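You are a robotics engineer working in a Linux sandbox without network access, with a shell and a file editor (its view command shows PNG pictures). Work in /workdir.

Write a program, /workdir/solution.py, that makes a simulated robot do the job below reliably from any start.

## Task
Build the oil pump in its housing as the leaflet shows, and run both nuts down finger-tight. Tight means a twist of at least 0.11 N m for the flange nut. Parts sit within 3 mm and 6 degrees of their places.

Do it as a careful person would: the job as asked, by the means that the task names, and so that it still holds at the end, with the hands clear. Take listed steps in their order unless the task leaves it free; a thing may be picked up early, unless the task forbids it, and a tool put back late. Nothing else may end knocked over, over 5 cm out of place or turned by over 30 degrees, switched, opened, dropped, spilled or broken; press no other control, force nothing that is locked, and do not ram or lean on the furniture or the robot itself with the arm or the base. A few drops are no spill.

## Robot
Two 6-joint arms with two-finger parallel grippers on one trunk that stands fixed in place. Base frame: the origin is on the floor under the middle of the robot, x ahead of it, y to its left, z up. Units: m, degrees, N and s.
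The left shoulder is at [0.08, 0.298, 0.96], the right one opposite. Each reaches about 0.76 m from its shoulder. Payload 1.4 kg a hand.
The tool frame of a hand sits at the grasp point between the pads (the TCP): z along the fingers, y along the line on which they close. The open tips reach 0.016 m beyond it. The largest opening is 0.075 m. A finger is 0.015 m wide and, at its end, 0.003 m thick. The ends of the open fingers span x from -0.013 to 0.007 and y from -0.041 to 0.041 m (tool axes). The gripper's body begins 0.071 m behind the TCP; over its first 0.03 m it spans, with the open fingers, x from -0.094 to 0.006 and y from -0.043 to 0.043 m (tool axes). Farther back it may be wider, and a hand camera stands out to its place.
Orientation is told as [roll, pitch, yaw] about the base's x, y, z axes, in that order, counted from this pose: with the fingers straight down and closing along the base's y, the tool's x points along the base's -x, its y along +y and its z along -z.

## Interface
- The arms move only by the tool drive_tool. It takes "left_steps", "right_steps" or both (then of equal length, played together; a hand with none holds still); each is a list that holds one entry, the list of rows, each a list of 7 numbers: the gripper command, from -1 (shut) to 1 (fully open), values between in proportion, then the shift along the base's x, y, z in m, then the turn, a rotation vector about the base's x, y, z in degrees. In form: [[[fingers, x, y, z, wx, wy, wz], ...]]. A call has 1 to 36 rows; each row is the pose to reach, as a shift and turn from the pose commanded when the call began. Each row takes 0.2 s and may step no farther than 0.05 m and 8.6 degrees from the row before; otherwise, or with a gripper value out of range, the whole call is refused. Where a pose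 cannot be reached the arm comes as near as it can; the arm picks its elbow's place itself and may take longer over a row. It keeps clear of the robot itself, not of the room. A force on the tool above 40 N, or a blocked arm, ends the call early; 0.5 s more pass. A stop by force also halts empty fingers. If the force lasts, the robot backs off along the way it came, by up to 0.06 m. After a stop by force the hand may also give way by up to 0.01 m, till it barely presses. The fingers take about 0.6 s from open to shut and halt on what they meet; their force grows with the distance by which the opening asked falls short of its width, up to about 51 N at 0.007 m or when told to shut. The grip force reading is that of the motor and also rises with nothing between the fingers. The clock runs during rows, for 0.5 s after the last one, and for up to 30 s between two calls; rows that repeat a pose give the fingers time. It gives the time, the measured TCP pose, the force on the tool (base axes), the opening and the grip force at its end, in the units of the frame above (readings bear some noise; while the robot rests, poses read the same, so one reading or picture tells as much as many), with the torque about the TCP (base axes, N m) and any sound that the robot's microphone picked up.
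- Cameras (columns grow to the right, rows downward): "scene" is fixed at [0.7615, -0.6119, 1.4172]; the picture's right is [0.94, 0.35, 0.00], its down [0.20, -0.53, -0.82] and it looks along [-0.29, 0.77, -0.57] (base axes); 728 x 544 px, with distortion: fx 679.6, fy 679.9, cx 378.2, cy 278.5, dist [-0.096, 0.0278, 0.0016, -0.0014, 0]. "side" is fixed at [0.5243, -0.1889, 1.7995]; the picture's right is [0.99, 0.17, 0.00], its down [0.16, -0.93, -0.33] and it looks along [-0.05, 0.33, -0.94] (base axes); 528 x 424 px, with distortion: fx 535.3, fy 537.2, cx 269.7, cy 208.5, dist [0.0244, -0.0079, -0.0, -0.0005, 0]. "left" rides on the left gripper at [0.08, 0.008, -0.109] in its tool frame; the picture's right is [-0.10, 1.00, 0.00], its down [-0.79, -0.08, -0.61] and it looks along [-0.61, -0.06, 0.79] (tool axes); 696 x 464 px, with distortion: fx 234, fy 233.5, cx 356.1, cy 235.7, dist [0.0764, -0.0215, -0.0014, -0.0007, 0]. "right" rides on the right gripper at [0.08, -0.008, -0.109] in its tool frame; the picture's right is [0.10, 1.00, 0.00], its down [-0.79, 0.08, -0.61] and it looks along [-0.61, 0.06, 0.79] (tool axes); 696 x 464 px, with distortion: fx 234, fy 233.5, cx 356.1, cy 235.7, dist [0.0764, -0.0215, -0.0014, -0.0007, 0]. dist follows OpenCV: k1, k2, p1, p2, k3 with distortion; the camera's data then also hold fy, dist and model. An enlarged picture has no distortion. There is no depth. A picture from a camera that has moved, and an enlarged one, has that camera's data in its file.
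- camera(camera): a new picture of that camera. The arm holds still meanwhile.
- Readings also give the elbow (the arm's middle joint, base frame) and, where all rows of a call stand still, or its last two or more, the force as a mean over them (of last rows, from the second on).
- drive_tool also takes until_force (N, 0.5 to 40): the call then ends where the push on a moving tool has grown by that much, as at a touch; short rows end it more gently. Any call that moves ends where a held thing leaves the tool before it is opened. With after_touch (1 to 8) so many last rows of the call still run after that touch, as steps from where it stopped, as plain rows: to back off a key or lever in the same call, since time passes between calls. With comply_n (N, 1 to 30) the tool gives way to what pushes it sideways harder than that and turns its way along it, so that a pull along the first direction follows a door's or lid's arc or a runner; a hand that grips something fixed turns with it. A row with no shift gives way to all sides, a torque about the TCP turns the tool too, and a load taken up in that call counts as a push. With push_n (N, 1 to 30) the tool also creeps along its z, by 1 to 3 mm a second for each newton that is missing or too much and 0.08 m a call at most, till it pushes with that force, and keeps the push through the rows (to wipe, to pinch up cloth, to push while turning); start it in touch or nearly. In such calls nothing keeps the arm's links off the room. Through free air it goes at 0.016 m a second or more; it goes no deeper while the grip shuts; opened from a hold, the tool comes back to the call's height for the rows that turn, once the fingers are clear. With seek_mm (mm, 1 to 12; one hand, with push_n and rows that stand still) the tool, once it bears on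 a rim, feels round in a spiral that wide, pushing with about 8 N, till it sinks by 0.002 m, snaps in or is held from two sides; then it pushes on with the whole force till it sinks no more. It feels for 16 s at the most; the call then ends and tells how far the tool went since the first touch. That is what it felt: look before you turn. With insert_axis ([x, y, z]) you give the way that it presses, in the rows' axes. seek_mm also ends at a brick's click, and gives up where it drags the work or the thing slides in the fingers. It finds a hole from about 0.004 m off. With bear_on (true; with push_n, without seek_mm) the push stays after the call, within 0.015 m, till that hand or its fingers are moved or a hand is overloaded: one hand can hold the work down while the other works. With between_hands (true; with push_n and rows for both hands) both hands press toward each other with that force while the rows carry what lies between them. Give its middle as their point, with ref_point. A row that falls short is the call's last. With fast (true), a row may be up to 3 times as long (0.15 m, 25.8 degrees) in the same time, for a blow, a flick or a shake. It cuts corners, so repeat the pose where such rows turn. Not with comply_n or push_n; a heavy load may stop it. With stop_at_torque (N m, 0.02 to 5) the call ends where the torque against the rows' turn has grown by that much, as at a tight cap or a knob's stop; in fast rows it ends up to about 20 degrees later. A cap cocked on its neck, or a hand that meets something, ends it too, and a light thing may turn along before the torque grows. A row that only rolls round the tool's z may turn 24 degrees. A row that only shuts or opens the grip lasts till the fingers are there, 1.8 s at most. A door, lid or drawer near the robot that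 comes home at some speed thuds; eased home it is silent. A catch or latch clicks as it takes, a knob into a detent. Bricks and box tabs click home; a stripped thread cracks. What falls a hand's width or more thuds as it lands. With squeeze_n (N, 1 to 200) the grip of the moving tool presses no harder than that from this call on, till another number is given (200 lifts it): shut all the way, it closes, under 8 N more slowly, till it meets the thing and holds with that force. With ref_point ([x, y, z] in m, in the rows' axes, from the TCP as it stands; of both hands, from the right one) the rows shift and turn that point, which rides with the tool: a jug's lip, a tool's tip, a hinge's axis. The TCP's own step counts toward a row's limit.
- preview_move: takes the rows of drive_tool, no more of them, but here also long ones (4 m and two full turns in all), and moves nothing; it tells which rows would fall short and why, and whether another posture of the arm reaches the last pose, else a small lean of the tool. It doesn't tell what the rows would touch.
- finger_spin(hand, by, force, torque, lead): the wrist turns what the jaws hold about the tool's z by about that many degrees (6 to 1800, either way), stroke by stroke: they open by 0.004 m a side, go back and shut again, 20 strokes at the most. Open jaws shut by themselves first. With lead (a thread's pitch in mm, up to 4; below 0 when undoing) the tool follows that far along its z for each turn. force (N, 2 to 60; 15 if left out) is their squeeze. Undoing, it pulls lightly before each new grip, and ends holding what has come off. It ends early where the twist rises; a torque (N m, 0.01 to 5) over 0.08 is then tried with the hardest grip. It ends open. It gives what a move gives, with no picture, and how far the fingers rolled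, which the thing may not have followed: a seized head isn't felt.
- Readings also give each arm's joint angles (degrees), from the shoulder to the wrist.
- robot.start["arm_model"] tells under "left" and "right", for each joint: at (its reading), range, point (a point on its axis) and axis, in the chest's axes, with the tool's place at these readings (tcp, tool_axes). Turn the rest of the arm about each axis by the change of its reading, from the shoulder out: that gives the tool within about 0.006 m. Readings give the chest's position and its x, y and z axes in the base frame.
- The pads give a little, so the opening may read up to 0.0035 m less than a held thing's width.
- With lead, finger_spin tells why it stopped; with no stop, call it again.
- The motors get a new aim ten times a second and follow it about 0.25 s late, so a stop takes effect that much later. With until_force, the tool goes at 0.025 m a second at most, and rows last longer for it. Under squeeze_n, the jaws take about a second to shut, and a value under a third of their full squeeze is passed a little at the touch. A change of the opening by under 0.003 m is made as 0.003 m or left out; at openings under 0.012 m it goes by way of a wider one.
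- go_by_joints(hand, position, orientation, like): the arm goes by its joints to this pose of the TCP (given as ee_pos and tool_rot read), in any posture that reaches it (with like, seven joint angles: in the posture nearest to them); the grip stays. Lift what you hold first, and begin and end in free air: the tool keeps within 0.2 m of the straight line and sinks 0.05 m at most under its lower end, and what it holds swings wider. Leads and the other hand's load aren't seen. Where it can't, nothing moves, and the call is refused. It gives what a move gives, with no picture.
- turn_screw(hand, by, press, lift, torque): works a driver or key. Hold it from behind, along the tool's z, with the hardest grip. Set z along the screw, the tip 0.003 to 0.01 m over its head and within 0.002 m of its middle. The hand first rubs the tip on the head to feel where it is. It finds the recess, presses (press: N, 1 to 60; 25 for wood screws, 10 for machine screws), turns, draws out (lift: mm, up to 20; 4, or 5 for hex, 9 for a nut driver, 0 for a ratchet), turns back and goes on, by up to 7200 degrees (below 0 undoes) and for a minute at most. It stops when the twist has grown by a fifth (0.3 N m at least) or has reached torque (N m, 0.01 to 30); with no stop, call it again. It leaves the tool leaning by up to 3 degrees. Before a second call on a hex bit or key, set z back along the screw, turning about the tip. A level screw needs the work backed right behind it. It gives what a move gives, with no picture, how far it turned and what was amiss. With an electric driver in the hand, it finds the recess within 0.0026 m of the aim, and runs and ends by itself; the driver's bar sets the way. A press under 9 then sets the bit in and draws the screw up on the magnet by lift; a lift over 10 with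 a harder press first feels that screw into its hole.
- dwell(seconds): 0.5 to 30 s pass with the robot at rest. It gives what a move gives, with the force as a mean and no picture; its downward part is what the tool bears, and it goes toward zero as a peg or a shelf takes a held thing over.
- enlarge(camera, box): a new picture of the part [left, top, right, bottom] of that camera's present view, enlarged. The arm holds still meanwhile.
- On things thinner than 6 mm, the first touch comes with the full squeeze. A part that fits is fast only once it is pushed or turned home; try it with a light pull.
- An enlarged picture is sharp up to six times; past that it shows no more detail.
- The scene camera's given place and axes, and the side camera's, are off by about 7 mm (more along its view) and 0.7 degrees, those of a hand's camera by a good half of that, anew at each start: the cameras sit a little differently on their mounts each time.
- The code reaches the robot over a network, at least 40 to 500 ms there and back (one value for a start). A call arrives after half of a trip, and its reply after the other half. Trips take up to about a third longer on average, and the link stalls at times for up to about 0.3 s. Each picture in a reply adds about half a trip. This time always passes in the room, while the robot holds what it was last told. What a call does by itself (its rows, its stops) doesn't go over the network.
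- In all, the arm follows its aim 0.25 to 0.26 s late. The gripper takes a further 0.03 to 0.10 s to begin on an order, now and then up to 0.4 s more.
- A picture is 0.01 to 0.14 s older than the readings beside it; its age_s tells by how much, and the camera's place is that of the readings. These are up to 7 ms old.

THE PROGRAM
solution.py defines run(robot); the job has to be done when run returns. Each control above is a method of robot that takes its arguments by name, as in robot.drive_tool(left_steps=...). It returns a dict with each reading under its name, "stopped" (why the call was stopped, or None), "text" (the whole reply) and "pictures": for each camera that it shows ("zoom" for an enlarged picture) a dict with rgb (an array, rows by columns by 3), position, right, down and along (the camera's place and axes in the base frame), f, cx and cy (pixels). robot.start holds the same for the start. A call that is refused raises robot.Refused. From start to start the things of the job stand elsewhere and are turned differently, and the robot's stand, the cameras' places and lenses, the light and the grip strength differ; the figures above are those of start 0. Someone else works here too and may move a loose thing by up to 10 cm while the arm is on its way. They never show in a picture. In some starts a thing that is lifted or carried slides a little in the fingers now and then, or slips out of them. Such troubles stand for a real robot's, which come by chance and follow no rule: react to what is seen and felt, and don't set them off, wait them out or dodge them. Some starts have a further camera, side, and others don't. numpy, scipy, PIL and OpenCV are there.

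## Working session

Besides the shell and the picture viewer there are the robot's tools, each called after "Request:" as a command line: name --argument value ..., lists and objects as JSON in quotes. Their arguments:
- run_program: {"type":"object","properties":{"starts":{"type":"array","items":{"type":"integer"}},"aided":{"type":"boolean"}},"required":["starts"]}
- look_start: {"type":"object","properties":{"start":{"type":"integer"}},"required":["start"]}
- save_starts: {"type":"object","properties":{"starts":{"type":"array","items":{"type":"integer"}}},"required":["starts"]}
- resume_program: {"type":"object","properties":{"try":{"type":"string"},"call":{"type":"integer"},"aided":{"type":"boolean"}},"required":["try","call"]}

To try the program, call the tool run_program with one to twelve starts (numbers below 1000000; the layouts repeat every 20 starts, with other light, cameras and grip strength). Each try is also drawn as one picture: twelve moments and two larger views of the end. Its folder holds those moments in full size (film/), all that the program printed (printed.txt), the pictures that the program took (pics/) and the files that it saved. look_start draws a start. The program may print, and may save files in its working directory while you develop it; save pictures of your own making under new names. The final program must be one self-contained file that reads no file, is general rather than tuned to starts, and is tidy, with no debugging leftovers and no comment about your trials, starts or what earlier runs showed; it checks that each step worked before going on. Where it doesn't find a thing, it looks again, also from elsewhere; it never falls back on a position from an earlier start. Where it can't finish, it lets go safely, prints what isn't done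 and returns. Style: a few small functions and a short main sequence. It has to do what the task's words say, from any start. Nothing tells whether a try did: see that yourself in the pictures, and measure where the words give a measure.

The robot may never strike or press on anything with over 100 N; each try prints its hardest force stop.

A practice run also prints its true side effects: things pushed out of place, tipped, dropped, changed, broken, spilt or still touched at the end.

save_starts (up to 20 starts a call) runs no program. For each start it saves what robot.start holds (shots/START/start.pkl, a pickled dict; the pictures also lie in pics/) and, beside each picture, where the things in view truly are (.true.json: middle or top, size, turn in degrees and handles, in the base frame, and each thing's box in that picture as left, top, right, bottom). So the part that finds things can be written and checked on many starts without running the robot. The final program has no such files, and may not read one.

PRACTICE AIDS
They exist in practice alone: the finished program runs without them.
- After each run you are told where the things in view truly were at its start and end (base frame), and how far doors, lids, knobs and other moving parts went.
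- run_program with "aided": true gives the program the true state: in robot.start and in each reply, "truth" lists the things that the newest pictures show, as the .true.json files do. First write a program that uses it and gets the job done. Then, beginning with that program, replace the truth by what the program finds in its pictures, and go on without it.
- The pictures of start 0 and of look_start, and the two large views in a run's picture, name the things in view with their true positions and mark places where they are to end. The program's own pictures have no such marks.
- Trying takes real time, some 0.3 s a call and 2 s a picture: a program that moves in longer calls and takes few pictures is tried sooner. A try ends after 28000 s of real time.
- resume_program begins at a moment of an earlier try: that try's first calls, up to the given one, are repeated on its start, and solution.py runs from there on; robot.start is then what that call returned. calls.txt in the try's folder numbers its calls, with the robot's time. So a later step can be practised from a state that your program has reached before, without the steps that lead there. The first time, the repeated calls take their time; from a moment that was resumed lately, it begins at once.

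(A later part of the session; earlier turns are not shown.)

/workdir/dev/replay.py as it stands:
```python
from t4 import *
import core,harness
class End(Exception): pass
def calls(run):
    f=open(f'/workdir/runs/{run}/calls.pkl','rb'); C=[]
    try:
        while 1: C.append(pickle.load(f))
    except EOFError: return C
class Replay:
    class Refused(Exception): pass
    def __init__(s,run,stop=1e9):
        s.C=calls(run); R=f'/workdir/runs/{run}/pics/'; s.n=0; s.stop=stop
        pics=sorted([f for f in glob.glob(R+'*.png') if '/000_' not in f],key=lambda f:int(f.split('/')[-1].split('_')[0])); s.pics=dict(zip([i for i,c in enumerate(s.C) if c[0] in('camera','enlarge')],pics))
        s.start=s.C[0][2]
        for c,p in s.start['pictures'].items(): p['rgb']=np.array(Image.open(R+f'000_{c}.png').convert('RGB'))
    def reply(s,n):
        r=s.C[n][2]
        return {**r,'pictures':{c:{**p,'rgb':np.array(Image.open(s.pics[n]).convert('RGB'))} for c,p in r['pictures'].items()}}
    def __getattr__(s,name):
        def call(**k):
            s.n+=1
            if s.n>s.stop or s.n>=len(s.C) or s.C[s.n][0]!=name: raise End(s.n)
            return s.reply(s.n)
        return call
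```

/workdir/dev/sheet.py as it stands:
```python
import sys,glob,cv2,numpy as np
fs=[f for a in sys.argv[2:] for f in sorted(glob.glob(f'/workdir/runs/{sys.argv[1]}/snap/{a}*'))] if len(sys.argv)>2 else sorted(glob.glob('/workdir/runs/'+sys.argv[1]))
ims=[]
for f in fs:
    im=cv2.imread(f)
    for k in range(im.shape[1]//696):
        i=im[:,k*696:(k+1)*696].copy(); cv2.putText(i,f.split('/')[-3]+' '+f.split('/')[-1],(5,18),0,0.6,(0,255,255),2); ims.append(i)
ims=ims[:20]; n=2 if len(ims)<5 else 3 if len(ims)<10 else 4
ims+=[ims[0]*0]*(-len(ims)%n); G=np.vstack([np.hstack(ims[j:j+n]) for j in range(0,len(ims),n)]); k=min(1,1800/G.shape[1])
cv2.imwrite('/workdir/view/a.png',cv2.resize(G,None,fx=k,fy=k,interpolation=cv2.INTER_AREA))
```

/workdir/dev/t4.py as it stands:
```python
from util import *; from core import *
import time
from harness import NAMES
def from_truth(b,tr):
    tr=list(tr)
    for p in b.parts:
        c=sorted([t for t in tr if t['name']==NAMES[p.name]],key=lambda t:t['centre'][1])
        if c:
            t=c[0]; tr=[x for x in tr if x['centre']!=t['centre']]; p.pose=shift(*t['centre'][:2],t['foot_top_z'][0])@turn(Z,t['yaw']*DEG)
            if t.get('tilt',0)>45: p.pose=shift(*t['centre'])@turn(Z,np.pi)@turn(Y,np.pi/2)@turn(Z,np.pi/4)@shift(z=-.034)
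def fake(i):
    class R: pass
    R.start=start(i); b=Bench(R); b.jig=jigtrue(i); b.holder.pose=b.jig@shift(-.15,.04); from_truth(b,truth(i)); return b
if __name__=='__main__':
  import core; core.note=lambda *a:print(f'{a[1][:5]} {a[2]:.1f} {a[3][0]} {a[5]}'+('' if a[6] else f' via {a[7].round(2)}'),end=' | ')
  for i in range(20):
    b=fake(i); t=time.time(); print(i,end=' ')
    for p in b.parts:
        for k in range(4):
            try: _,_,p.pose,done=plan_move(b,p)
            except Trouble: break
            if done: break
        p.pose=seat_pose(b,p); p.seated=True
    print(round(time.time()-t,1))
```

Request:
run_program --starts '[20,31,32,33,34,35,36,38,39,25,47,40]'

```text
start 20: the program ran to its end; ended at 1874 s after 963 calls; force stops 0; side effects: none; picture: runs/017_start20/film.png
truly, at the start (base frame, m): outer rotor middle [0.551, 0.341, 0.75], turned 132.0 degrees; inner rotor middle [0.457, 0.005, 0.774], turned -114.0 degrees; relief plunger middle [0.368, 0.198, 0.75], turned 29.0 degrees; relief spring middle [0.385, 0.444, 0.751], turned -139.0 degrees; pump cover middle [0.679, 0.012, 0.752], turned 45.0 degrees; flange nut middle [0.62, 0.153, 0.745], turned -19.0 degrees; flange nut middle [0.529, 0.1, 0.745], turned -14.0 degrees
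truly, at the end (base frame, m): inner rotor middle [0.532, 0.203, 0.79], turned -47.0 degrees; pump cover middle [0.529, 0.205, 0.796], turned -45.0 degrees; flange nut middle [0.485, 0.226, 0.796], turned 27.0 degrees; flange nut middle [0.576, 0.184, 0.796], turned -54.0 degrees
Setback: stopped in row 9 (left hand): the held thing left the tool; the commanded pose is now the measured one
Setback: stopped in row 8 (left hand): the held thing left the tool; the commanded pose is now the measured one
Setback: the second nut is not where it was
Setback: the second nut is not where it was
Setback: the second nut is not where it was
Setback: the second nut is not where it was
Setback: the second nut is not where it was
Setback: the fingers do not get round the second nut
Setback: the second nut is not where it was
Setback: the second nut is not where it was
The pump is built and both nuts are tight.

start 31: the program ran to its end; ended at 1631 s after 742 calls; force stops 0; side effects: none; picture: runs/017_start31/film.png
truly, at the start (base frame, m): outer rotor middle [0.387, 0.219, 0.75], turned -143.0 degrees; inner rotor middle [0.536, 0.272, 0.774], turned 134.0 degrees; relief plunger middle [0.483, 0.341, 0.75], turned -141.0 degrees; relief spring middle [0.403, -0.076, 0.751], turned 120.0 degrees; pump cover middle [0.625, 0.007, 0.752], turned -88.0 degrees; flange nut middle [0.303, -0.189, 0.745], turned -73.0 degrees; flange nut middle [0.504, 0.157, 0.745], turned -178.0 degrees; panel cover middle [0.49, -0.42, 0.768], turned -90.0 degrees; fan relay middle [0.63, -0.394, 0.764], turned -90.0 degrees; pump relay middle [0.63, -0.446, 0.764], turned -90.0 degrees; fan relay middle [0.63, -0.342, 0.764], turned -90.0 degrees; horn relay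 middle [0.63, -0.498, 0.764], turned -90.0 degrees
truly, at the end (base frame, m): inner rotor middle [0.52, 0.016, 0.79], turned 89.0 degrees; pump cover middle [0.519, 0.019, 0.796], turned -90.0 degrees; flange nut middle [0.537, -0.027, 0.796], turned -39.0 degrees; flange nut middle [0.503, 0.067, 0.796], turned 157.0 degrees; panel cover middle [0.49, -0.42, 0.768], turned -90.0 degrees; horn relay middle [0.63, -0.498, 0.764], turned -90.0 degrees; pump relay middle [0.63, -0.446, 0.764], turned -90.0 degrees; fan relay middle [0.63, -0.394, 0.764], turned -90.0 degrees; fan relay middle [0.63, -0.342, 0.764], turned -90.0 degrees
Setback: stopped in row 9 (left hand): the held thing left the tool; the commanded pose is now the measured one
Setback: the fingers do not get round the cover
The pump is built and both nuts are tight.

start 32: the program ran to its end; ended at 2275 s after 1366 calls; force stops 0; side effects: none; picture: runs/017_start32/film.png
truly, at the start (base frame, m): outer rotor middle [0.395, 0.156, 0.75], turned -50.0 degrees; inner rotor middle [0.288, 0.146, 0.774], turned 50.0 degrees; relief plunger middle [0.52, 0.31, 0.75], turned -32.0 degrees; relief spring middle [0.633, 0.197, 0.751], turned -94.0 degrees; pump cover middle [0.616, 0.005, 0.752], turned -84.0 degrees; flange nut middle [0.372, 0.085, 0.745], turned 59.0 degrees; flange nut middle [0.435, -0.007, 0.745], turned -46.0 degrees; panel cover middle [0.49, -0.37, 0.768], turned -90.0 degrees; pump relay middle [0.63, -0.396, 0.764], turned -90.0 degrees; horn relay middle [0.63, -0.448, 0.764], turned -90.0 degrees; fan relay middle [0.63, -0.344, 0.764], turned -90.0 degrees; fan relay middle [0.63, -0.292, 0.764], turned -90.0 degrees
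truly, at the end (base frame, m): inner rotor middle [0.52, 0.067, 0.79], turned 92.0 degrees; pump cover middle [0.52, 0.071, 0.796], turned -90.0 degrees; flange nut middle [0.503, 0.117, 0.804], turned 66.0 degrees; flange nut middle [0.537, 0.023, 0.796], turned -68.0 degrees; panel cover middle [0.49, -0.37, 0.768], turned -90.0 degrees; horn relay middle [0.63, -0.448, 0.764], turned -90.0 degrees; pump relay middle [0.63, -0.396, 0.764], turned -90.0 degrees; fan relay middle [0.63, -0.344, 0.764], turned -90.0 degrees; fan relay middle [0.63, -0.292, 0.764], turned -90.0 degrees
Setback: the grip missed the first nut
Setback: the left arm is held up
Setback: the left arm is held up
Setback: the left arm is held up
Setback: the left arm is held up
Setback: the left arm is held up
Setback: the left arm is held up
Setback: the left arm is held up
Not done: tighten the first nut, tighten the second nut.

start 33: the program ran to its end; ended at 1462 s after 717 calls; force stops 0; side effects: none; picture: runs/017_start33/film.png
truly, at the start (base frame, m): outer rotor middle [0.376, 0.196, 0.75], turned -31.0 degrees; inner rotor middle [0.638, -0.268, 0.774], turned -101.0 degrees; relief plunger middle [0.39, -0.024, 0.75], turned 54.0 degrees; relief spring middle [0.387, 0.299, 0.751], turned -111.0 degrees; pump cover middle [0.517, -0.178, 0.752], turned -130.0 degrees; flange nut middle [0.327, -0.098, 0.745], turned 93.0 degrees; flange nut middle [0.418, 0.063, 0.745], turned -71.0 degrees; panel cover middle [0.49, -0.47, 0.768], turned -90.0 degrees; fan relay middle [0.63, -0.444, 0.764], turned -90.0 degrees; pump relay middle [0.63, -0.496, 0.764], turned -90.0 degrees; fan relay middle [0.63, -0.392, 0.764], turned -90.0 degrees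; horn relay middle [0.63, -0.548, 0.764], turned -90.0 degrees
truly, at the end (base frame, m): inner rotor middle [0.52, -0.034, 0.79], turned -90.0 degrees; pump cover middle [0.519, -0.03, 0.796], turned -90.0 degrees; flange nut middle [0.537, -0.077, 0.796], turned 44.0 degrees; flange nut middle [0.503, 0.017, 0.796], turned -81.0 degrees; panel cover middle [0.49, -0.47, 0.768], turned -90.0 degrees; pump relay middle [0.63, -0.496, 0.764], turned -90.0 degrees; fan relay middle [0.63, -0.444, 0.764], turned -90.0 degrees; horn relay middle [0.63, -0.548, 0.764], turned -90.0 degrees; fan relay middle [0.63, -0.392, 0.764], turned -90.0 degrees
The pump is built and both nuts are tight.

start 34: the program ran to its end; ended at 1687 s after 934 calls; force stops 0; side effects: none; picture: runs/017_start34/film.png
truly, at the start (base frame, m): outer rotor middle [0.642, -0.073, 0.75], turned -111.0 degrees; inner rotor middle [0.474, 0.153, 0.753], turned -89.0 degrees; relief plunger middle [0.564, 0.196, 0.75], turned -156.0 degrees; relief spring middle [0.671, 0.027, 0.751], turned 116.0 degrees; pump cover middle [0.416, 0.043, 0.752], turned 76.0 degrees; flange nut middle [0.526, -0.233, 0.745], turned 8.0 degrees; flange nut middle [0.405, -0.3, 0.745], turned -98.0 degrees; panel cover middle [0.49, -0.47, 0.768], turned -90.0 degrees; fan relay middle [0.63, -0.392, 0.764], turned -90.0 degrees; fan relay middle [0.63, -0.444, 0.764], turned -90.0 degrees
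truly, at the end (base frame, m): inner rotor middle [0.52, -0.034, 0.79], turned 180.0 degrees; pump cover middle [0.52, -0.03, 0.796], turned -91.0 degrees; flange nut middle [0.503, 0.017, 0.796], turned 56.0 degrees; flange nut middle [0.537, -0.077, 0.796], turned -76.0 degrees; panel cover middle [0.49, -0.47, 0.768], turned -90.0 degrees; pump relay middle [0.63, -0.496, 0.764], turned -90.0 degrees; fan relay middle [0.63, -0.444, 0.764], turned -90.0 degrees; horn relay middle [0.63, -0.548, 0.764], turned -90.0 degrees; fan relay middle [0.63, -0.392, 0.764], turned -90.0 degrees
The pump is built and both nuts are tight.

start 35: the program ran to its end; ended at 834 s after 785 calls; force stops 0; side effects: pump outer is still touched; picture: runs/017_start35/film.png
truly, at the start (base frame, m): outer rotor middle [0.479, 0.214, 0.75], turned 144.0 degrees; inner rotor middle [0.467, -0.198, 0.774], turned 2.0 degrees; relief plunger middle [0.446, -0.15, 0.75], turned 145.0 degrees; relief spring middle [0.441, 0.063, 0.751], turned -171.0 degrees; pump cover middle [0.635, -0.137, 0.752], turned 155.0 degrees; flange nut middle [0.609, -0.263, 0.745], turned -156.0 degrees; flange nut middle [0.423, -0.099, 0.745], turned 116.0 degrees; panel cover middle [0.49, -0.47, 0.768], turned -90.0 degrees; pump relay middle [0.63, -0.496, 0.764], turned -90.0 degrees; fan relay middle [0.63, -0.444, 0.764], turned -90.0 degrees; horn relay middle [0.63, -0.548, 0.764], turned -90.0 degrees; fan relay middle [0.63, -0.392, 0.764], turned -90.0 degrees
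truly, at the end (base frame, m): outer rotor middle [0.296, 0.492, 0.984], turned -177.0 degrees; inner rotor middle [0.467, -0.198, 0.774], turned 2.0 degrees; relief plunger middle [0.446, -0.15, 0.75], turned 145.0 degrees; relief spring middle [0.441, 0.063, 0.751], turned -171.0 degrees; pump cover middle [0.635, -0.137, 0.752], turned 155.0 degrees; flange nut middle [0.609, -0.263, 0.745], turned -156.0 degrees; flange nut middle [0.423, -0.099, 0.745], turned 116.0 degrees; panel cover middle [0.49, -0.47, 0.768], turned -90.0 degrees; pump relay middle [0.63, -0.496, 0.764], turned -90.0 degrees; fan relay middle [0.63, -0.444, 0.764], turned -90.0 degrees; horn relay middle [0.63, -0.548, 0.764], turned -90.0 degrees; fan relay middle [0.63, -0.392, 0.764], turned -90.0 degrees
Setback: stopped in row 7 (left hand): the held thing left the tool; the commanded pose is now the measured one
Setback: the outer rotor is not to be seen
Setback: the outer rotor is not to be seen
Setback: the outer rotor is not to be seen
Setback: the outer rotor is not to be seen
Setback: the outer rotor is not to be seen
Setback: the outer rotor is not to be seen
Setback: the outer rotor is not to be seen
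Setback: the outer rotor is not to be seen
Setback: the outer rotor is not to be seen
Not done: fit the outer rotor, fit the inner rotor, fit the plunger, fit the spring, fit the cover, fit the first nut, fit the second nut, tighten the first nut, tighten the second nut.

start 36: the program ran to its end; ended at 1498 s after 723 calls; force stops 0; side effects: none; picture: runs/017_start36/film.png
truly, at the start (base frame, m): outer rotor middle [0.343, 0.042, 0.75], turned -83.0 degrees; inner rotor middle [0.466, 0.104, 0.774], turned 95.0 degrees; relief plunger middle [0.539, 0.214, 0.75], turned 86.0 degrees; relief spring middle [0.389, -0.095, 0.751], turned -44.0 degrees; pump cover middle [0.556, -0.23, 0.752], turned -74.0 degrees; flange nut middle [0.384, -0.135, 0.745], turned 53.0 degrees; flange nut middle [0.377, -0.299, 0.745], turned 33.0 degrees; panel cover middle [0.49, -0.52, 0.768], turned -90.0 degrees; fan relay middle [0.63, -0.442, 0.764], turned -90.0 degrees
truly, at the end (base frame, m): inner rotor middle [0.52, -0.084, 0.79], turned 89.0 degrees; pump cover middle [0.52, -0.08, 0.796], turned -90.0 degrees; flange nut middle [0.537, -0.127, 0.796], turned 46.0 degrees; flange nut middle [0.503, -0.033, 0.796], turned 64.0 degrees; panel cover middle [0.49, -0.52, 0.768], turned -90.0 degrees; fan relay middle [0.63, -0.494, 0.764], turned -90.0 degrees; fan relay middle [0.63, -0.442, 0.764], turned -90.0 degrees; pump relay middle [0.63, -0.546, 0.764], turned -90.0 degrees; horn relay middle [0.63, -0.598, 0.764], turned -90.0 degrees
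The pump is built and both nuts are tight.

start 38: the program ran to its end; ended at 1372 s after 700 calls; force stops 0; side effects: none; picture: runs/017_start38/film.png
truly, at the start (base frame, m): outer rotor middle [0.628, 0.018, 0.75], turned 119.0 degrees; inner rotor middle [0.387, 0.196, 0.774], turned -36.0 degrees; relief plunger middle [0.449, 0.116, 0.75], turned -53.0 degrees; relief spring middle [0.455, -0.005, 0.751], turned 22.0 degrees; pump cover middle [0.46, -0.186, 0.752], turned 106.0 degrees; flange nut middle [0.443, 0.065, 0.745], turned 76.0 degrees; flange nut middle [0.406, 0.096, 0.745], turned 159.0 degrees
truly, at the end (base frame, m): inner rotor middle [0.52, -0.034, 0.79], turned -89.0 degrees; pump cover middle [0.519, -0.031, 0.796], turned -90.0 degrees; flange nut middle [0.503, 0.017, 0.796], turned 45.0 degrees; flange nut middle [0.537, -0.077, 0.796], turned 103.0 degrees; panel cover middle [0.49, -0.47, 0.768], turned -90.0 degrees; pump relay middle [0.63, -0.496, 0.764], turned -90.0 degrees; fan relay middle [0.63, -0.444, 0.764], turned -90.0 degrees; horn relay middle [0.63, -0.548, 0.764], turned -90.0 degrees; fan relay middle [0.63, -0.392, 0.764], turned -90.0 degrees
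The pump is built and both nuts are tight.

start 39: the program ran to its end; ended at 1792 s after 864 calls; force stops 0; side effects: none; picture: runs/017_start39/film.png
truly, at the start (base frame, m): outer rotor middle [0.517, -0.06, 0.75], turned -69.0 degrees; inner rotor middle [0.44, 0.229, 0.774], turned -163.0 degrees; relief plunger middle [0.639, 0.235, 0.75], turned -161.0 degrees; relief spring middle [0.506, 0.259, 0.751], turned 17.0 degrees; pump cover middle [0.417, -0.171, 0.752], turned 0.0 degrees; flange nut middle [0.437, 0.076, 0.745], turned 40.0 degrees; flange nut middle [0.465, 0.169, 0.745], turned -9.0 degrees; panel cover middle [0.49, -0.37, 0.768], turned -90.0 degrees; fan relay middle [0.63, -0.292, 0.764], turned -90.0 degrees; fan relay middle [0.63, -0.344, 0.764], turned -90.0 degrees
truly, at the end (base frame, m): inner rotor middle [0.52, 0.066, 0.79], turned -180.0 degrees; pump cover middle [0.519, 0.07, 0.796], turned -90.0 degrees; flange nut middle [0.537, 0.023, 0.796], turned 43.0 degrees; flange nut middle [0.503, 0.117, 0.796], turned 17.0 degrees; panel cover middle [0.49, -0.37, 0.768], turned -90.0 degrees; horn relay middle [0.63, -0.448, 0.764], turned -90.0 degrees; pump relay middle [0.63, -0.396, 0.764], turned -90.0 degrees; fan relay middle [0.63, -0.344, 0.764], turned -90.0 degrees
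The pump is built and both nuts are tight.

start 25: the program ran to its end; ended at 1534 s after 708 calls; force stops 0; side effects: none; picture: runs/017_start25/film.png
truly, at the start (base frame, m): outer rotor middle [0.326, -0.222, 0.75], turned -73.0 degrees; inner rotor middle [0.508, -0.147, 0.774], turned 68.0 degrees; relief plunger middle [0.32, 0.2, 0.75], turned 140.0 degrees; relief spring middle [0.337, 0.16, 0.751], turned -63.0 degrees; pump cover middle [0.595, -0.183, 0.752], turned -96.0 degrees; flange nut middle [0.476, -0.224, 0.745], turned -100.0 degrees; flange nut middle [0.427, -0.206, 0.745], turned -17.0 degrees; panel cover middle [0.49, -0.47, 0.768], turned -90.0 degrees; fan relay middle [0.63, -0.392, 0.764], turned -90.0 degrees; fan relay middle [0.63, -0.444, 0.764], turned -90.0 degrees
truly, at the end (base frame, m): inner rotor middle [0.52, -0.034, 0.79], turned 90.0 degrees; pump cover middle [0.519, -0.031, 0.796], turned -90.0 degrees; flange nut middle [0.503, 0.017, 0.796], turned -55.0 degrees; flange nut middle [0.537, -0.077, 0.796], turned -18.0 degrees; panel cover middle [0.49, -0.47, 0.768], turned -90.0 degrees; pump relay middle [0.63, -0.496, 0.764], turned -90.0 degrees; fan relay middle [0.63, -0.444, 0.764], turned -90.0 degrees; horn relay middle [0.63, -0.548, 0.764], turned -90.0 degrees; fan relay middle [0.63, -0.392, 0.764], turned -90.0 degrees
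Setback: something has been moved
The pump is built and both nuts are tight.

start 47: the program ran to its end; ended at 1382 s after 742 calls; force stops 0; side effects: none; picture: runs/017_start47/film.png
truly, at the start (base frame, m): outer rotor middle [0.465, 0.148, 0.75], turned 137.0 degrees; inner rotor middle [0.411, 0.329, 0.774], turned -112.0 degrees; relief plunger middle [0.406, 0.261, 0.75], turned 122.0 degrees; relief spring middle [0.567, 0.286, 0.751], turned 136.0 degrees; pump cover middle [0.471, -0.137, 0.752], turned -109.0 degrees; flange nut middle [0.623, -0.198, 0.745], turned -93.0 degrees; flange nut middle [0.578, -0.194, 0.745], turned 106.0 degrees; panel cover middle [0.49, -0.42, 0.768], turned -90.0 degrees; pump relay middle [0.63, -0.446, 0.764], turned -90.0 degrees; horn relay middle [0.63, -0.498, 0.764], turned -90.0 degrees; fan relay middle [0.63, -0.394, 0.764], turned -90.0 degrees
truly, at the end (base frame, m): inner rotor middle [0.52, 0.016, 0.79], turned -180.0 degrees; pump cover middle [0.519, 0.019, 0.796], turned -90.0 degrees; flange nut middle [0.503, 0.067, 0.796], turned -59.0 degrees; flange nut middle [0.537, -0.027, 0.796], turned 117.0 degrees; panel cover middle [0.49, -0.42, 0.768], turned -90.0 degrees; horn relay middle [0.63, -0.498, 0.764], turned -90.0 degrees; pump relay middle [0.63, -0.446, 0.764], turned -90.0 degrees; fan relay middle [0.63, -0.394, 0.764], turned -90.0 degrees; fan relay middle [0.63, -0.342, 0.764], turned -90.0 degrees
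Setback: something has been moved
The pump is built and both nuts are tight.

start 40: the program ran to its end; ended at 1614 s after 852 calls; force stops 0; side effects: none; picture: runs/017_start40/film.png
truly, at the start (base frame, m): outer rotor middle [0.551, 0.341, 0.75], turned 132.0 degrees; inner rotor middle [0.457, 0.005, 0.774], turned -114.0 degrees; relief plunger middle [0.368, 0.198, 0.75], turned 29.0 degrees; relief spring middle [0.385, 0.444, 0.751], turned -139.0 degrees; pump cover middle [0.679, 0.012, 0.752], turned 45.0 degrees; flange nut middle [0.62, 0.153, 0.745], turned -19.0 degrees; flange nut middle [0.529, 0.1, 0.745], turned -14.0 degrees
truly, at the end (base frame, m): inner rotor middle [0.532, 0.203, 0.79], turned -45.0 degrees; pump cover middle [0.529, 0.205, 0.796], turned -45.0 degrees; flange nut middle [0.485, 0.226, 0.796], turned 23.0 degrees; flange nut middle [0.576, 0.184, 0.796], turned -47.0 degrees
Setback: something has been moved
Setback: the second nut is not where it was
Setback: the second nut is not where it was
Setback: the second nut is not where it was
Setback: the second nut is not where it was
Setback: the second nut is not where it was
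The pump is built and both nuts are tight.
```

```bash
cd /workdir/dev; ./lg 017_start35 60 100 "vote|spots|AT |bearing|lag|recog" | cut -c1-125; python - <<'E'
from replay import *
C=calls('017_start35')
k=[i for i,c in enumerate(C) if c[2].get('stopped')][0]
for i in range(k-3,k+8): c=C[i]; print(i,c[0],c[2]['left_ee_pos'],c[2]['left_gripper_width'],c[2]['left_grip_force'],[l for l in c[2]['text'].split('\n') if 'sound' in l or 'hear' in l])
E
ls ../runs/017_start35/film; python sheet.py 017_start35 $(ls ../runs/017_start35/snap | grep survey | sed -n 2p)
```

```text
[60 106] travel left 0.84 [ 0.37  0.79  4.53 -0.13 -0.54 -0.09]
[61 110] travel right 0.84 [ 0.52 -1.59  4.7   0.28 -0.59 -0.2 ]
[68 119] travel left 0.84 [ 0.23 -0.13 -2.36 -0.25  0.24  0.  ]
[71 124] travel right 0.84 [ 0.27  0.4  -3.48  0.29  0.66  0.12]
[73 126] plan outer rotor 2.5424 left 276 36 True [ 0.53 -0.03  0.78]
[74 133] travel left 0.84 [ 1.96 -2.86  1.37 -0.02 -0.39 -0.08]
[78 133] refit outer rotor [0.92] [-1.92  1.41  0.91 -0.29  0.06 -0.01]
[80 137] refit outer rotor [0.91] [-0.07 -0.36  0.17  0.1   0.01 -0.02]
[83 141] at grip [ 0.5  -0.22  0.56  0.01 -0.4   0.02]
[84 143] shut 0.0508 [ 0.52 -0.03  0.56  0.06 -0.4   0.06]
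[85 145] TEXT drive_tool stopped in row 7 (left hand): the held thing left the tool; the commanded pose is now the measured o
[85 145] TROUBLE stopped in row 7 (left hand): the held thing left the tool; the commanded pose is now the measured one
[86 147] travel left 0.79 [-0.59  0.34  0.14  0.07  0.06  0.05]
[87 147] refit outer rotor [0.18] [-3.41  0.22 -1.98 -0.27 -3.28  1.78]
[89 152] set down [-0.34  0.07  5.24  0.02  0.09  0.  ]
[92 163] travel left 0.84 [ 0.89  0.92  2.51  0.35 -0.32 -0.06]
82 drive_tool [0.4717, 0.2166, 0.7627] 0.0639 0.0 []
83 drive_tool [0.4725, 0.2169, 0.7629] 0.0639 0.1 []
84 drive_tool [0.4725, 0.2168, 0.7629] 0.0508 53.2 []
85 drive_tool [0.4719, 0.2168, 0.7773] 0.0139 0.0 []
86 drive_tool [0.4729, 0.217, 0.7808] 0.0 31.4 []
00_0s.png
01_58s.png
02_110s.png
03_149s.png
04_214s.png
05_307s.png
06_413s.png
07_466s.png
08_566s.png
09_638s.png
10_733s.png
11_834s.pngTraceback (most recent call last):
  File "<stdin>", line 4, in <module>
KeyError: 'left_ee_pos'
```

View /workdir/view/a.png

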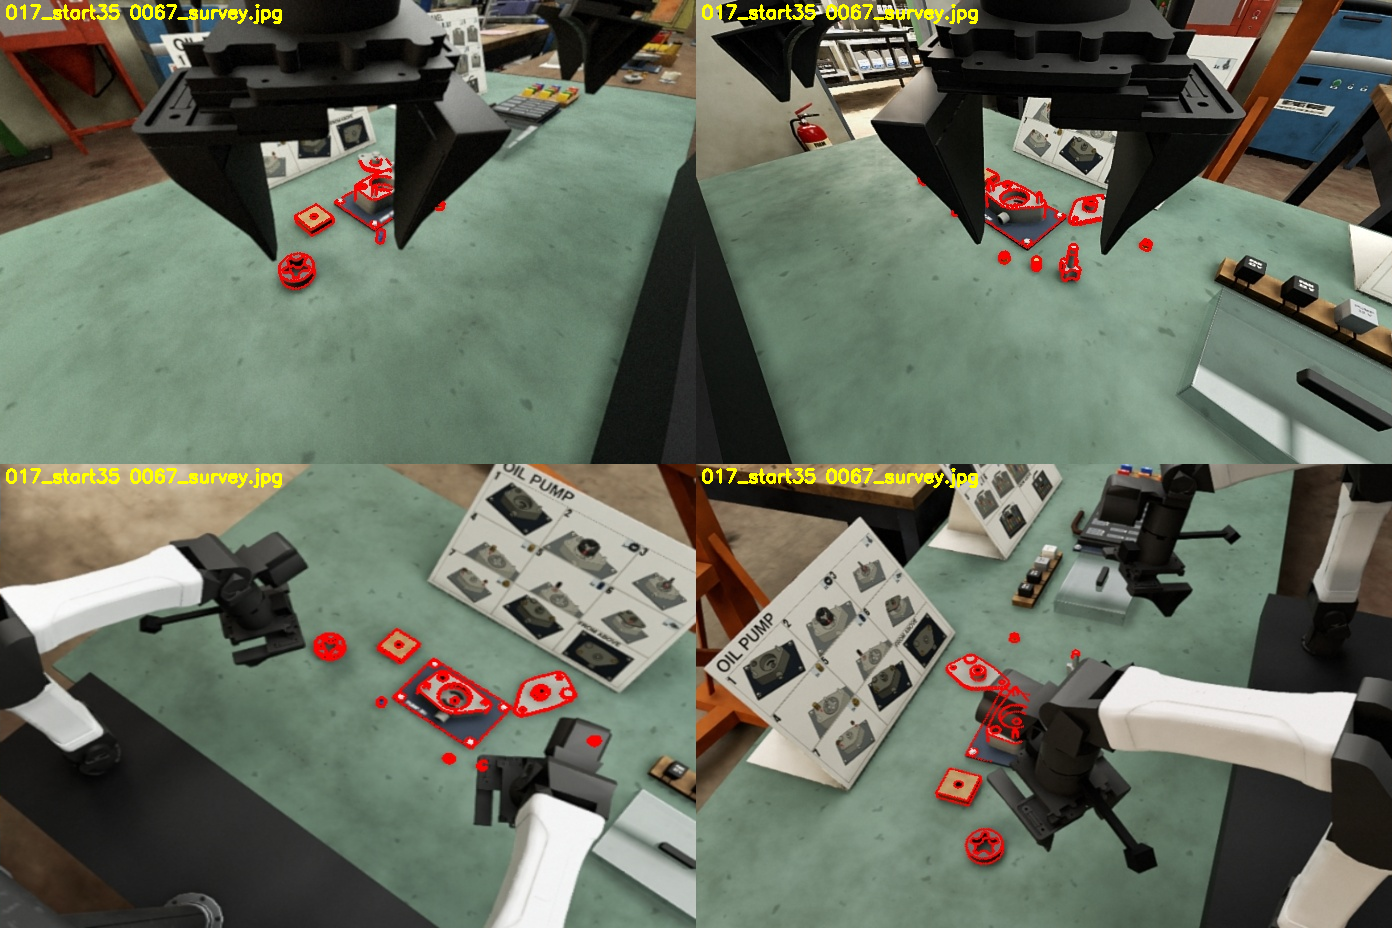

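```bash
cd /workdir/dev; grep -nE "DONE|TROUBLE|strokes" ../runs/017_start32/log.txt | tail -24 | cut -c1-80 | paste - - ; grep -E "stroke |tighten" ../runs/017_start32/log.txt | cut -c1-70 | head -120 | paste - - -
```

```text
43:[34 73] DONE calibrate the right arm	161:[125 214] DONE fit the outer rotor
279:[213 353] DONE fit the inner rotor	529:[420 678] DONE fit the plunger
651:[516 829] DONE fit the spring	801:[638 1012] DONE fit the cover
929:[746 1180] DONE fit the first nut	1093:[890 1404] DONE fit the second nut
1100:[897 1413] strokes 9.5208 0 120 6 48	1303:[1109 1828] TROUBLE the grip missed the first nut
1311:[1118 1841] strokes 9.517 0 120 6 48	1371:[1177 1942] TROUBLE the left arm is held up
1373:[1179 1951] TROUBLE the left arm is held up	1378:[1183 1951] strokes 9.5218 0 120 6 48
1382:[1185 1959] TROUBLE the left arm is held up	1389:[1192 1968] strokes 9.5193 0 120 6 48
1419:[1220 2016] TROUBLE the left arm is held up	1421:[1222 2024] TROUBLE the left arm is held up
1426:[1226 2024] strokes 9.5293 0 120 6 48	1430:[1228 2032] TROUBLE the left arm is held up
1437:[1235 2040] strokes 9.5318 0 120 6 48	1494:[1292 2140] TROUBLE the left arm is held up
1501:[1299 2149] strokes 9.502 0 120 6 48	1541:[1338 2223] strokes 9.4984 0 120 6 48
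[918 1456] stroke 59.1364 115.7546 -0.8377 0.0119	[935 1488] stroke 58.7316 118.6398 -0.0635 0.012	[943 1507] stroke 58.3194 120.1178 -0.5588 0.0148
[960 1540] stroke 57.9004 119.0044 -0.6648 0.014	[977 1573] stroke 57.4849 119.2527 -0.6408 0.012	[994 1607] stroke 57.0686 120.0246 -0.6148 0.0148
[1003 1628] stroke 56.6497 119.436 -0.9975 0.012	[1020 1661] stroke 56.2315 118.4223 -0.3988 0.0146	[1037 1695] stroke 55.819 119.5244 0.4263 0.0145
[1045 1716] stroke 55.4054 120.8494 -0.3101 0.0146	[1062 1747] stroke 54.9847 119.1824 -0.4995 0.012	[1068 1765] stroke 54.5692 119.9615 -0.8411 0.0146
[1086 1796] tighten 2 47.8087 [0.07, -0.22, 0.13] 0.0146	[1087 1797] tighten 4 45.8037 [0.03, -0.29, 0.09] 0.0146	[1088 1798] tighten 6 43.9404 [0.15, 0.07, 0.12] 0.0146
[1089 1800] tighten 8 42.0992 [0.01, -0.03, 0.14] 0.0146	[1090 1801] tighten 10 39.6489 [0.01, -0.19, 0.1] 0.0146	[1091 1802] tighten 12 37.9722 [0.04, -0.14, 0.14] 0.0146
[1092 1803] tighten 14 35.7754 [-0.06, -0.22, 0.11] 0.0146	[1093 1804] tighten 16 34.1941 [0.09, -0.03, 0.08] 0.0146	[1093 1804] stroke 54.1497 119.1398 34.1941 0.0146
[1149 1897] stroke 53.8548 94.2358 0.1441 0.012	[1167 1929] tighten 2 48.3029 [0.11, -0.25, 0.08] 0.0146	[1168 1930] tighten 4 46.7349 [0.16, 0.03, 0.15] 0.0146
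[1169 1931] tighten 6 44.8748 [0.12, 0.13, 0.1] 0.0146	[1170 1932] tighten 8 42.5196 [-0.02, -0.23, 0.13] 0.0146	[1171 1934] tighten 10 40.6183 [0.04, -0.17, 0.1] 0.0146
[1172 1935] tighten 12 38.7027 [0.04, -0.15, 0.1] 0.0146	[1173 1936] tighten 14 36.9111 [0.0, -0.03, 0.13] 0.0146	[1174 1937] tighten 16 34.7201 [-0.03, -0.11, 0.1] 0.0146
[1174 1937] stroke 53.5281 120.0663 34.7201 0.0146	[1210 2002] tighten 2 40.857 [0.24, 0.03, 0.1] 0.0118	[1211 2004] tighten 4 38.9227 [0.06, -0.1, 0.11] 0.0119
[1212 2005] tighten 6 37.1348 [-0.05, -0.06, 0.12] 0.0119	[1213 2006] tighten 8 35.0604 [0.01, -0.1, 0.12] 0.0119	[1214 2007] tighten 10 32.8205 [0.03, -0.14, 0.12] 0.0119
[1215 2008] tighten 12 31.0806 [0.01, -0.09, 0.14] 0.0119	[1216 2009] tighten 14 28.8046 [0.04, -0.14, 0.1] 0.0119	[1217 2010] tighten 16 27.0235 [0.05, -0.12, 0.13] 0.0119
[1217 2010] stroke 53.2317 94.5968 27.0235 0.0119	[1247 2068] stroke 52.6534 71.3421 0.2476 0.0119	[1265 2096] tighten 2 113.2751 [0.19, 0.15, 0.11] 0.0121
[1266 2097] tighten 4 111.6193 [0.07, 0.02, 0.05] 0.0121	[1267 2098] tighten 6 109.7297 [0.19, 0.09, 0.12] 0.0121	[1268 2100] tighten 8 107.7237 [0.22, 0.12, 0.09] 0.0121
[1269 2101] tighten 10 105.7895 [0.23, 0.11, 0.09] 0.0121	[1270 2102] tighten 12 103.778 [0.21, 0.1, 0.1] 0.0121	[1271 2103] tighten 14 102.0257 [0.19, -0.02, 0.08] 0.0121
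[1272 2104] tighten 16 99.7698 [0.22, 0.14, 0.12] 0.0121	[1272 2104] stroke 52.4065 120.8088 99.7698 0.0121	[1289 2132] stroke 52.3239 100.6683 2.5109 0.0119
[1310 2184] stroke 51.9831 120.0411 -1.361 0.0119	[1324 2206] tighten 2 115.8885 [0.18, 0.06, 0.16] 0.012	[1325 2207] tighten 4 114.273 [0.35, 0.09, 0.29] 0.012
[1326 2208] tighten 6 112.2986 [0.28, -0.03, 0.26] 0.012	[1327 2209] tighten 8 110.4612 [0.25, 0.14, 0.36] 0.0121	[1328 2210] tighten 10 108.3559 [0.36, 0.01, 0.29] 0.0121
[1329 2212] tighten 12 106.8197 [0.45, 0.24, 0.47] 0.0121	[1329 2212] stroke 51.5616 118.3299 106.8197 0.0121	[1360 2262] tighten 2 104.1479 [0.21, 0.08, 0.42] 0.0119
[1361 2263] tighten 4 102.9115 [0.08, 0.08, 0.51] 0.012	[1361 2263] stroke 51.3411 106.3036 102.9115 0.012	
```

```bash
cd /workdir/dev; ./lg 017_start32 0 60 "vote|spots|AT |lag|recog|travel" | cut -c1-100; ./lg 017_start32 895 945 "vote|spots|AT |recog" | cut -c1-170 | head -40; grep -c "out of reach" ../runs/017*/log.txt | paste -s;  grep -h "out of reach" ../runs/017*/log.txt | sed -E 's/.*row [0-9]+: ([^;]*);.*/\1/' | sort | uniq -c; python - <<'E'
from replay import *
C=calls('017_start32')
for i in [*range(897,920),*range(1174,1180)]:
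    c=C[i]
    if 'left_ee_pos' in c[2]: print(i,c[2]['left_ee_pos'],c[2]['left_joint angles'],c[2]['left_wrist_force'],c[2]['left_gripper_width'])
E
```

```text
[3 2] DONE find the housing
[11 20] fingers 0.9726 [-0.87  2.9   3.41  0.18  0.16 -0.09]
[12 20] bearing left 0.8336 [-11.36  28.55 -29.85   4.06   3.77   0.58]
[14 25] bearing left 0.8086 [-8.62 -2.   20.41  0.01 -0.49 -0.42]
[16 29] bearing left 0.8576 [-2.99 -2.56  0.03 -0.26  0.37 -0.15]
[18 34] bearing left 0.8448 [ 0.64 -3.98  3.85 -0.78 -0.35 -0.05]
[20 39] bearing left 0.7727 [ 2.55  4.77 -1.96  0.9   0.21  0.69]
[20 39] DONE calibrate the left arm
[25 52] fingers 0.9452 [ 2.5  -0.78  0.52 -0.11  0.19  0.05]
[26 52] bearing right 0.8599 [ -6.13 -14.05 -18.17  -3.15   1.78   3.52]
[28 57] bearing right 0.8699 [-0.59 -1.45  6.45 -0.15  0.57  0.23]
[30 62] bearing right 0.8662 [-1.25  1.13  0.03  0.14  0.2   0.1 ]
[32 67] bearing right 0.8774 [-5.98  4.75  3.52  0.68  0.01  0.47]
[34 73] bearing right 0.8482 [-0.02 -0.46 -1.15 -0.25  0.15 -0.04]
[34 73] DONE calibrate the right arm
[38 81] bearing side 0.8789 [-0.75 -1.94  3.56  0.06 -0.12  0.15]
[39 81] bearing scene 0.8828 [ -9.52 -12.06  -0.8   -0.24   0.17   0.78]
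[43 81] bearing left 0.8627 [14.56  2.04  4.12  0.81 -1.03  0.17]
[43 81] bearing right 0.8785 [ 5.32 -5.2  -0.53 -0.51 -0.27 -0.04]
[59 81] plan outer rotor 1.8642 left 300 30 True [0.52 0.07 0.78]
[897 1413] bearing left 0.6709 [ 0.43  0.44 -1.3   0.12  0.03  0.07]
[897 1413] bearing right 0.746 [-0.23 -0.36 -0.58 -0.02  0.05 -0.01]
[897 1413] strokes 9.5208 0 120 6 48
[898 1422] lag 0.8502
[898 1422] travel left 0.855 [ 1.86  0.49  3.33  0.16 -0.59  0.33]
[899 1422] bearing left 0.2447 [ 1.11  2.65  1.44  0.41 -0.58  0.15]
[899 1422] refit first nut [] [ 0.  0.  0. -0. -0. -0.]
[900 1424] lag 1.1303
[901 1425] lag 0.6223
[902 1427] lag 0.3236
[903 1428] lag 0.3638
[904 1430] lag 0.1052
[905 1431] lag 0.8418
[906 1433] lag 0.6823
[907 1434] lag 1.297
[908 1436] lag 0.2815
[909 1437] lag 0.79
[910 1439] lag 0.2224
[911 1440] lag 0.1494
[912 1442] lag 0.4194
[913 1444] lag 0.404
[914 1444] bearing left 0.3286 [ 0.11  3.46  2.02  0.47 -0.5   0.36]
[914 1444] refit first nut [] [ 0.  0.  0. -0. -0. -0.]
[915 1446] lag 0.3274
[916 1447] lag 0.0581
[918 1456] stroke 59.1364 115.7546 -0.8377 0.0119
[920 1462] lag 1.3567
[921 1462] bearing left 0.2222 [ 0.82  1.9   1.66  0.19 -0.44  0.17]
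[921 1462] refit first nut [] [ 0.  0.  0. -0.  0.  0.]
[922 1464] lag 0.2557
[923 1466] lag 0.0775
[924 1467] lag 0.3105
[925 1469] lag 0.3229
[926 1470] lag 0.3262
[927 1472] lag 0.5099
[928 1473] lag 1.039
[929 1475] lag 0.9383
[930 1476] lag 0.1327
[931 1478] lag 0.6851
[932 1479] lag 0.4616
../runs/017_start20/log.txt:0	../runs/017_start25/log.txt:0	../runs/017_start31/log.txt:0	../runs/017_start32/log.txt:4	../runs/017_start33/log.txt:0	../runs/017_start34/log.txt:0	../runs/017_start35/log.txt:0	../runs/017_start36/log.txt:0	../runs/017_start38/log.txt:0	../runs/017_start39/log.txt:0	../runs/017_start40/log.txt:0	../runs/017_start47/log.txt:0
      4 the arm can't take that pose from this posture
898 [0.5297, 0.0253, 0.8321] [40.2, 67.1, 0.0, 39.7, 63.3, 136.9, 68.0] [-7.1, 7.6, -0.9] 0.0281
900 [0.5361, 0.0243, 0.8379] [40.0, 67.2, 0.0, 38.6, 62.9, 137.3, 68.2] [2.7, -2.2, 1.3] 0.0281
901 [0.5284, 0.0244, 0.829] [40.5, 67.8, 0.0, 39.2, 63.7, 137.3, 68.4] [1.5, -2.3, 0.5] 0.0281
902 [0.533, 0.0286, 0.8305] [39.8, 67.8, 0.0, 38.9, 63.6, 137.3, 68.5] [-2.4, 2.3, -1.0] 0.0281
903 [0.528, 0.0196, 0.8314] [41.0, 67.8, 0.0, 38.9, 63.5, 137.7, 68.5] [0.9, -1.5, -0.8] 0.0281
904 [0.5335, 0.0298, 0.831] [39.8, 67.8, 0.0, 38.9, 63.5, 137.7, 68.5] [4.3, -2.9, 0.2] 0.0281
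905 [0.5311, 0.0194, 0.8347] [40.8, 67.8, 0.0, 38.1, 63.7, 137.7, 69.0] [-7.7, 8.9, -1.1] 0.0281
906 [0.5311, 0.0306, 0.8296] [39.8, 68.3, 0.0, 38.1, 64.9, 137.4, 68.8] [1.1, -1.7, -1.2] 0.0281
907 [0.5294, 0.0201, 0.8351] [40.8, 67.0, 0.0, 39.4, 63.2, 137.4, 68.3] [2.5, -3.3, -0.1] 0.0281
908 [0.533, 0.0287, 0.8325] [39.8, 67.2, 0.0, 39.6, 63.1, 137.4, 68.3] [1.5, -1.1, -0.3] 0.0281
909 [0.5264, 0.0236, 0.8279] [40.6, 67.2, 0.0, 40.4, 63.1, 137.0, 68.3] [4.1, -5.7, 0.0] 0.0281
910 [0.5335, 0.0283, 0.83] [39.9, 67.1, 0.0, 40.4, 62.1, 137.5, 67.9] [3.3, -2.9, 0.9] 0.0281
911 [0.5302, 0.0231, 0.8301] [40.5, 67.1, 0.0, 40.4, 62.1, 137.5, 67.9] [1.5, -2.2, -0.9] 0.0281
912 [0.5344, 0.0256, 0.8183] [40.0, 67.9, 0.0, 41.6, 59.7, 137.5, 68.1] [-5.1, 6.2, -0.3] 0.0281
913 [0.5311, 0.0289, 0.8115] [39.7, 63.3, 0.0, 52.2, 50.5, 135.9, 61.6] [-1.9, 1.4, -0.3] 0.0281
915 [0.5299, 0.025, 0.8124] [40.0, 63.3, 0.0, 52.0, 50.5, 135.6, 61.6] [-0.8, 0.8, -1.4] 0.0281
916 [0.5323, 0.0253, 0.8136] [40.0, 63.3, 0.0, 51.9, 50.0, 136.3, 61.6] [-4.9, 5.9, -1.3] 0.0281
917 [0.5343, 0.0267, 0.8157] [40.0, 63.3, 0.0, 51.8, 49.8, 137.1, 61.6] [-1.4, 3.7, -0.1] 0.0119
918 [0.535, 0.0267, 0.8076] [21.1, 58.8, 0.0, 61.6, 39.0, 48.2, -54.5] [-9.5, 0.1, 0.1] 0.0119
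919 [0.5343, 0.0277, 0.8075] [21.0, 58.8, 0.0, 61.6, 39.3, 48.2, -54.5] [4.5, -1.5, 0.3] 0.0278
1174 [0.541, 0.0314, 0.7903] [25.3, 48.4, 0.0, 88.2, 3.2, 72.5, -17.0] [-8.5, 3.1, 2.0] 0.0146
1175 [0.5425, 0.0322, 0.7895] [25.5, 48.2, 0.0, 89.1, 1.4, 74.8, -13.5] [6.7, -1.1, -0.6] 0.0276
1176 [0.5342, 0.0258, 0.7998] [38.4, 54.0, 0.0, 74.2, 23.0, 128.0, 41.3] [2.4, -1.1, -0.2] 0.0276
1177 [0.5383, 0.024, 0.809] [38.6, 54.3, 0.0, 71.7, 25.6, 129.8, 45.2] [-7.3, 8.0, 1.6] 0.0276
1178 [0.2959, 0.4733, 1.0004] [-35.3, 2.0, 0.0, 97.1, 68.8, 85.1, -25.9] [-3.6, -3.9, -1.7] 0.0276
1179 [0.2975, 0.4747, 0.9975] [-34.5, 2.1, 0.0, 97.6, 67.5, 87.6, -22.1] [4.5, 5.4, 3.4] 0.0276
```

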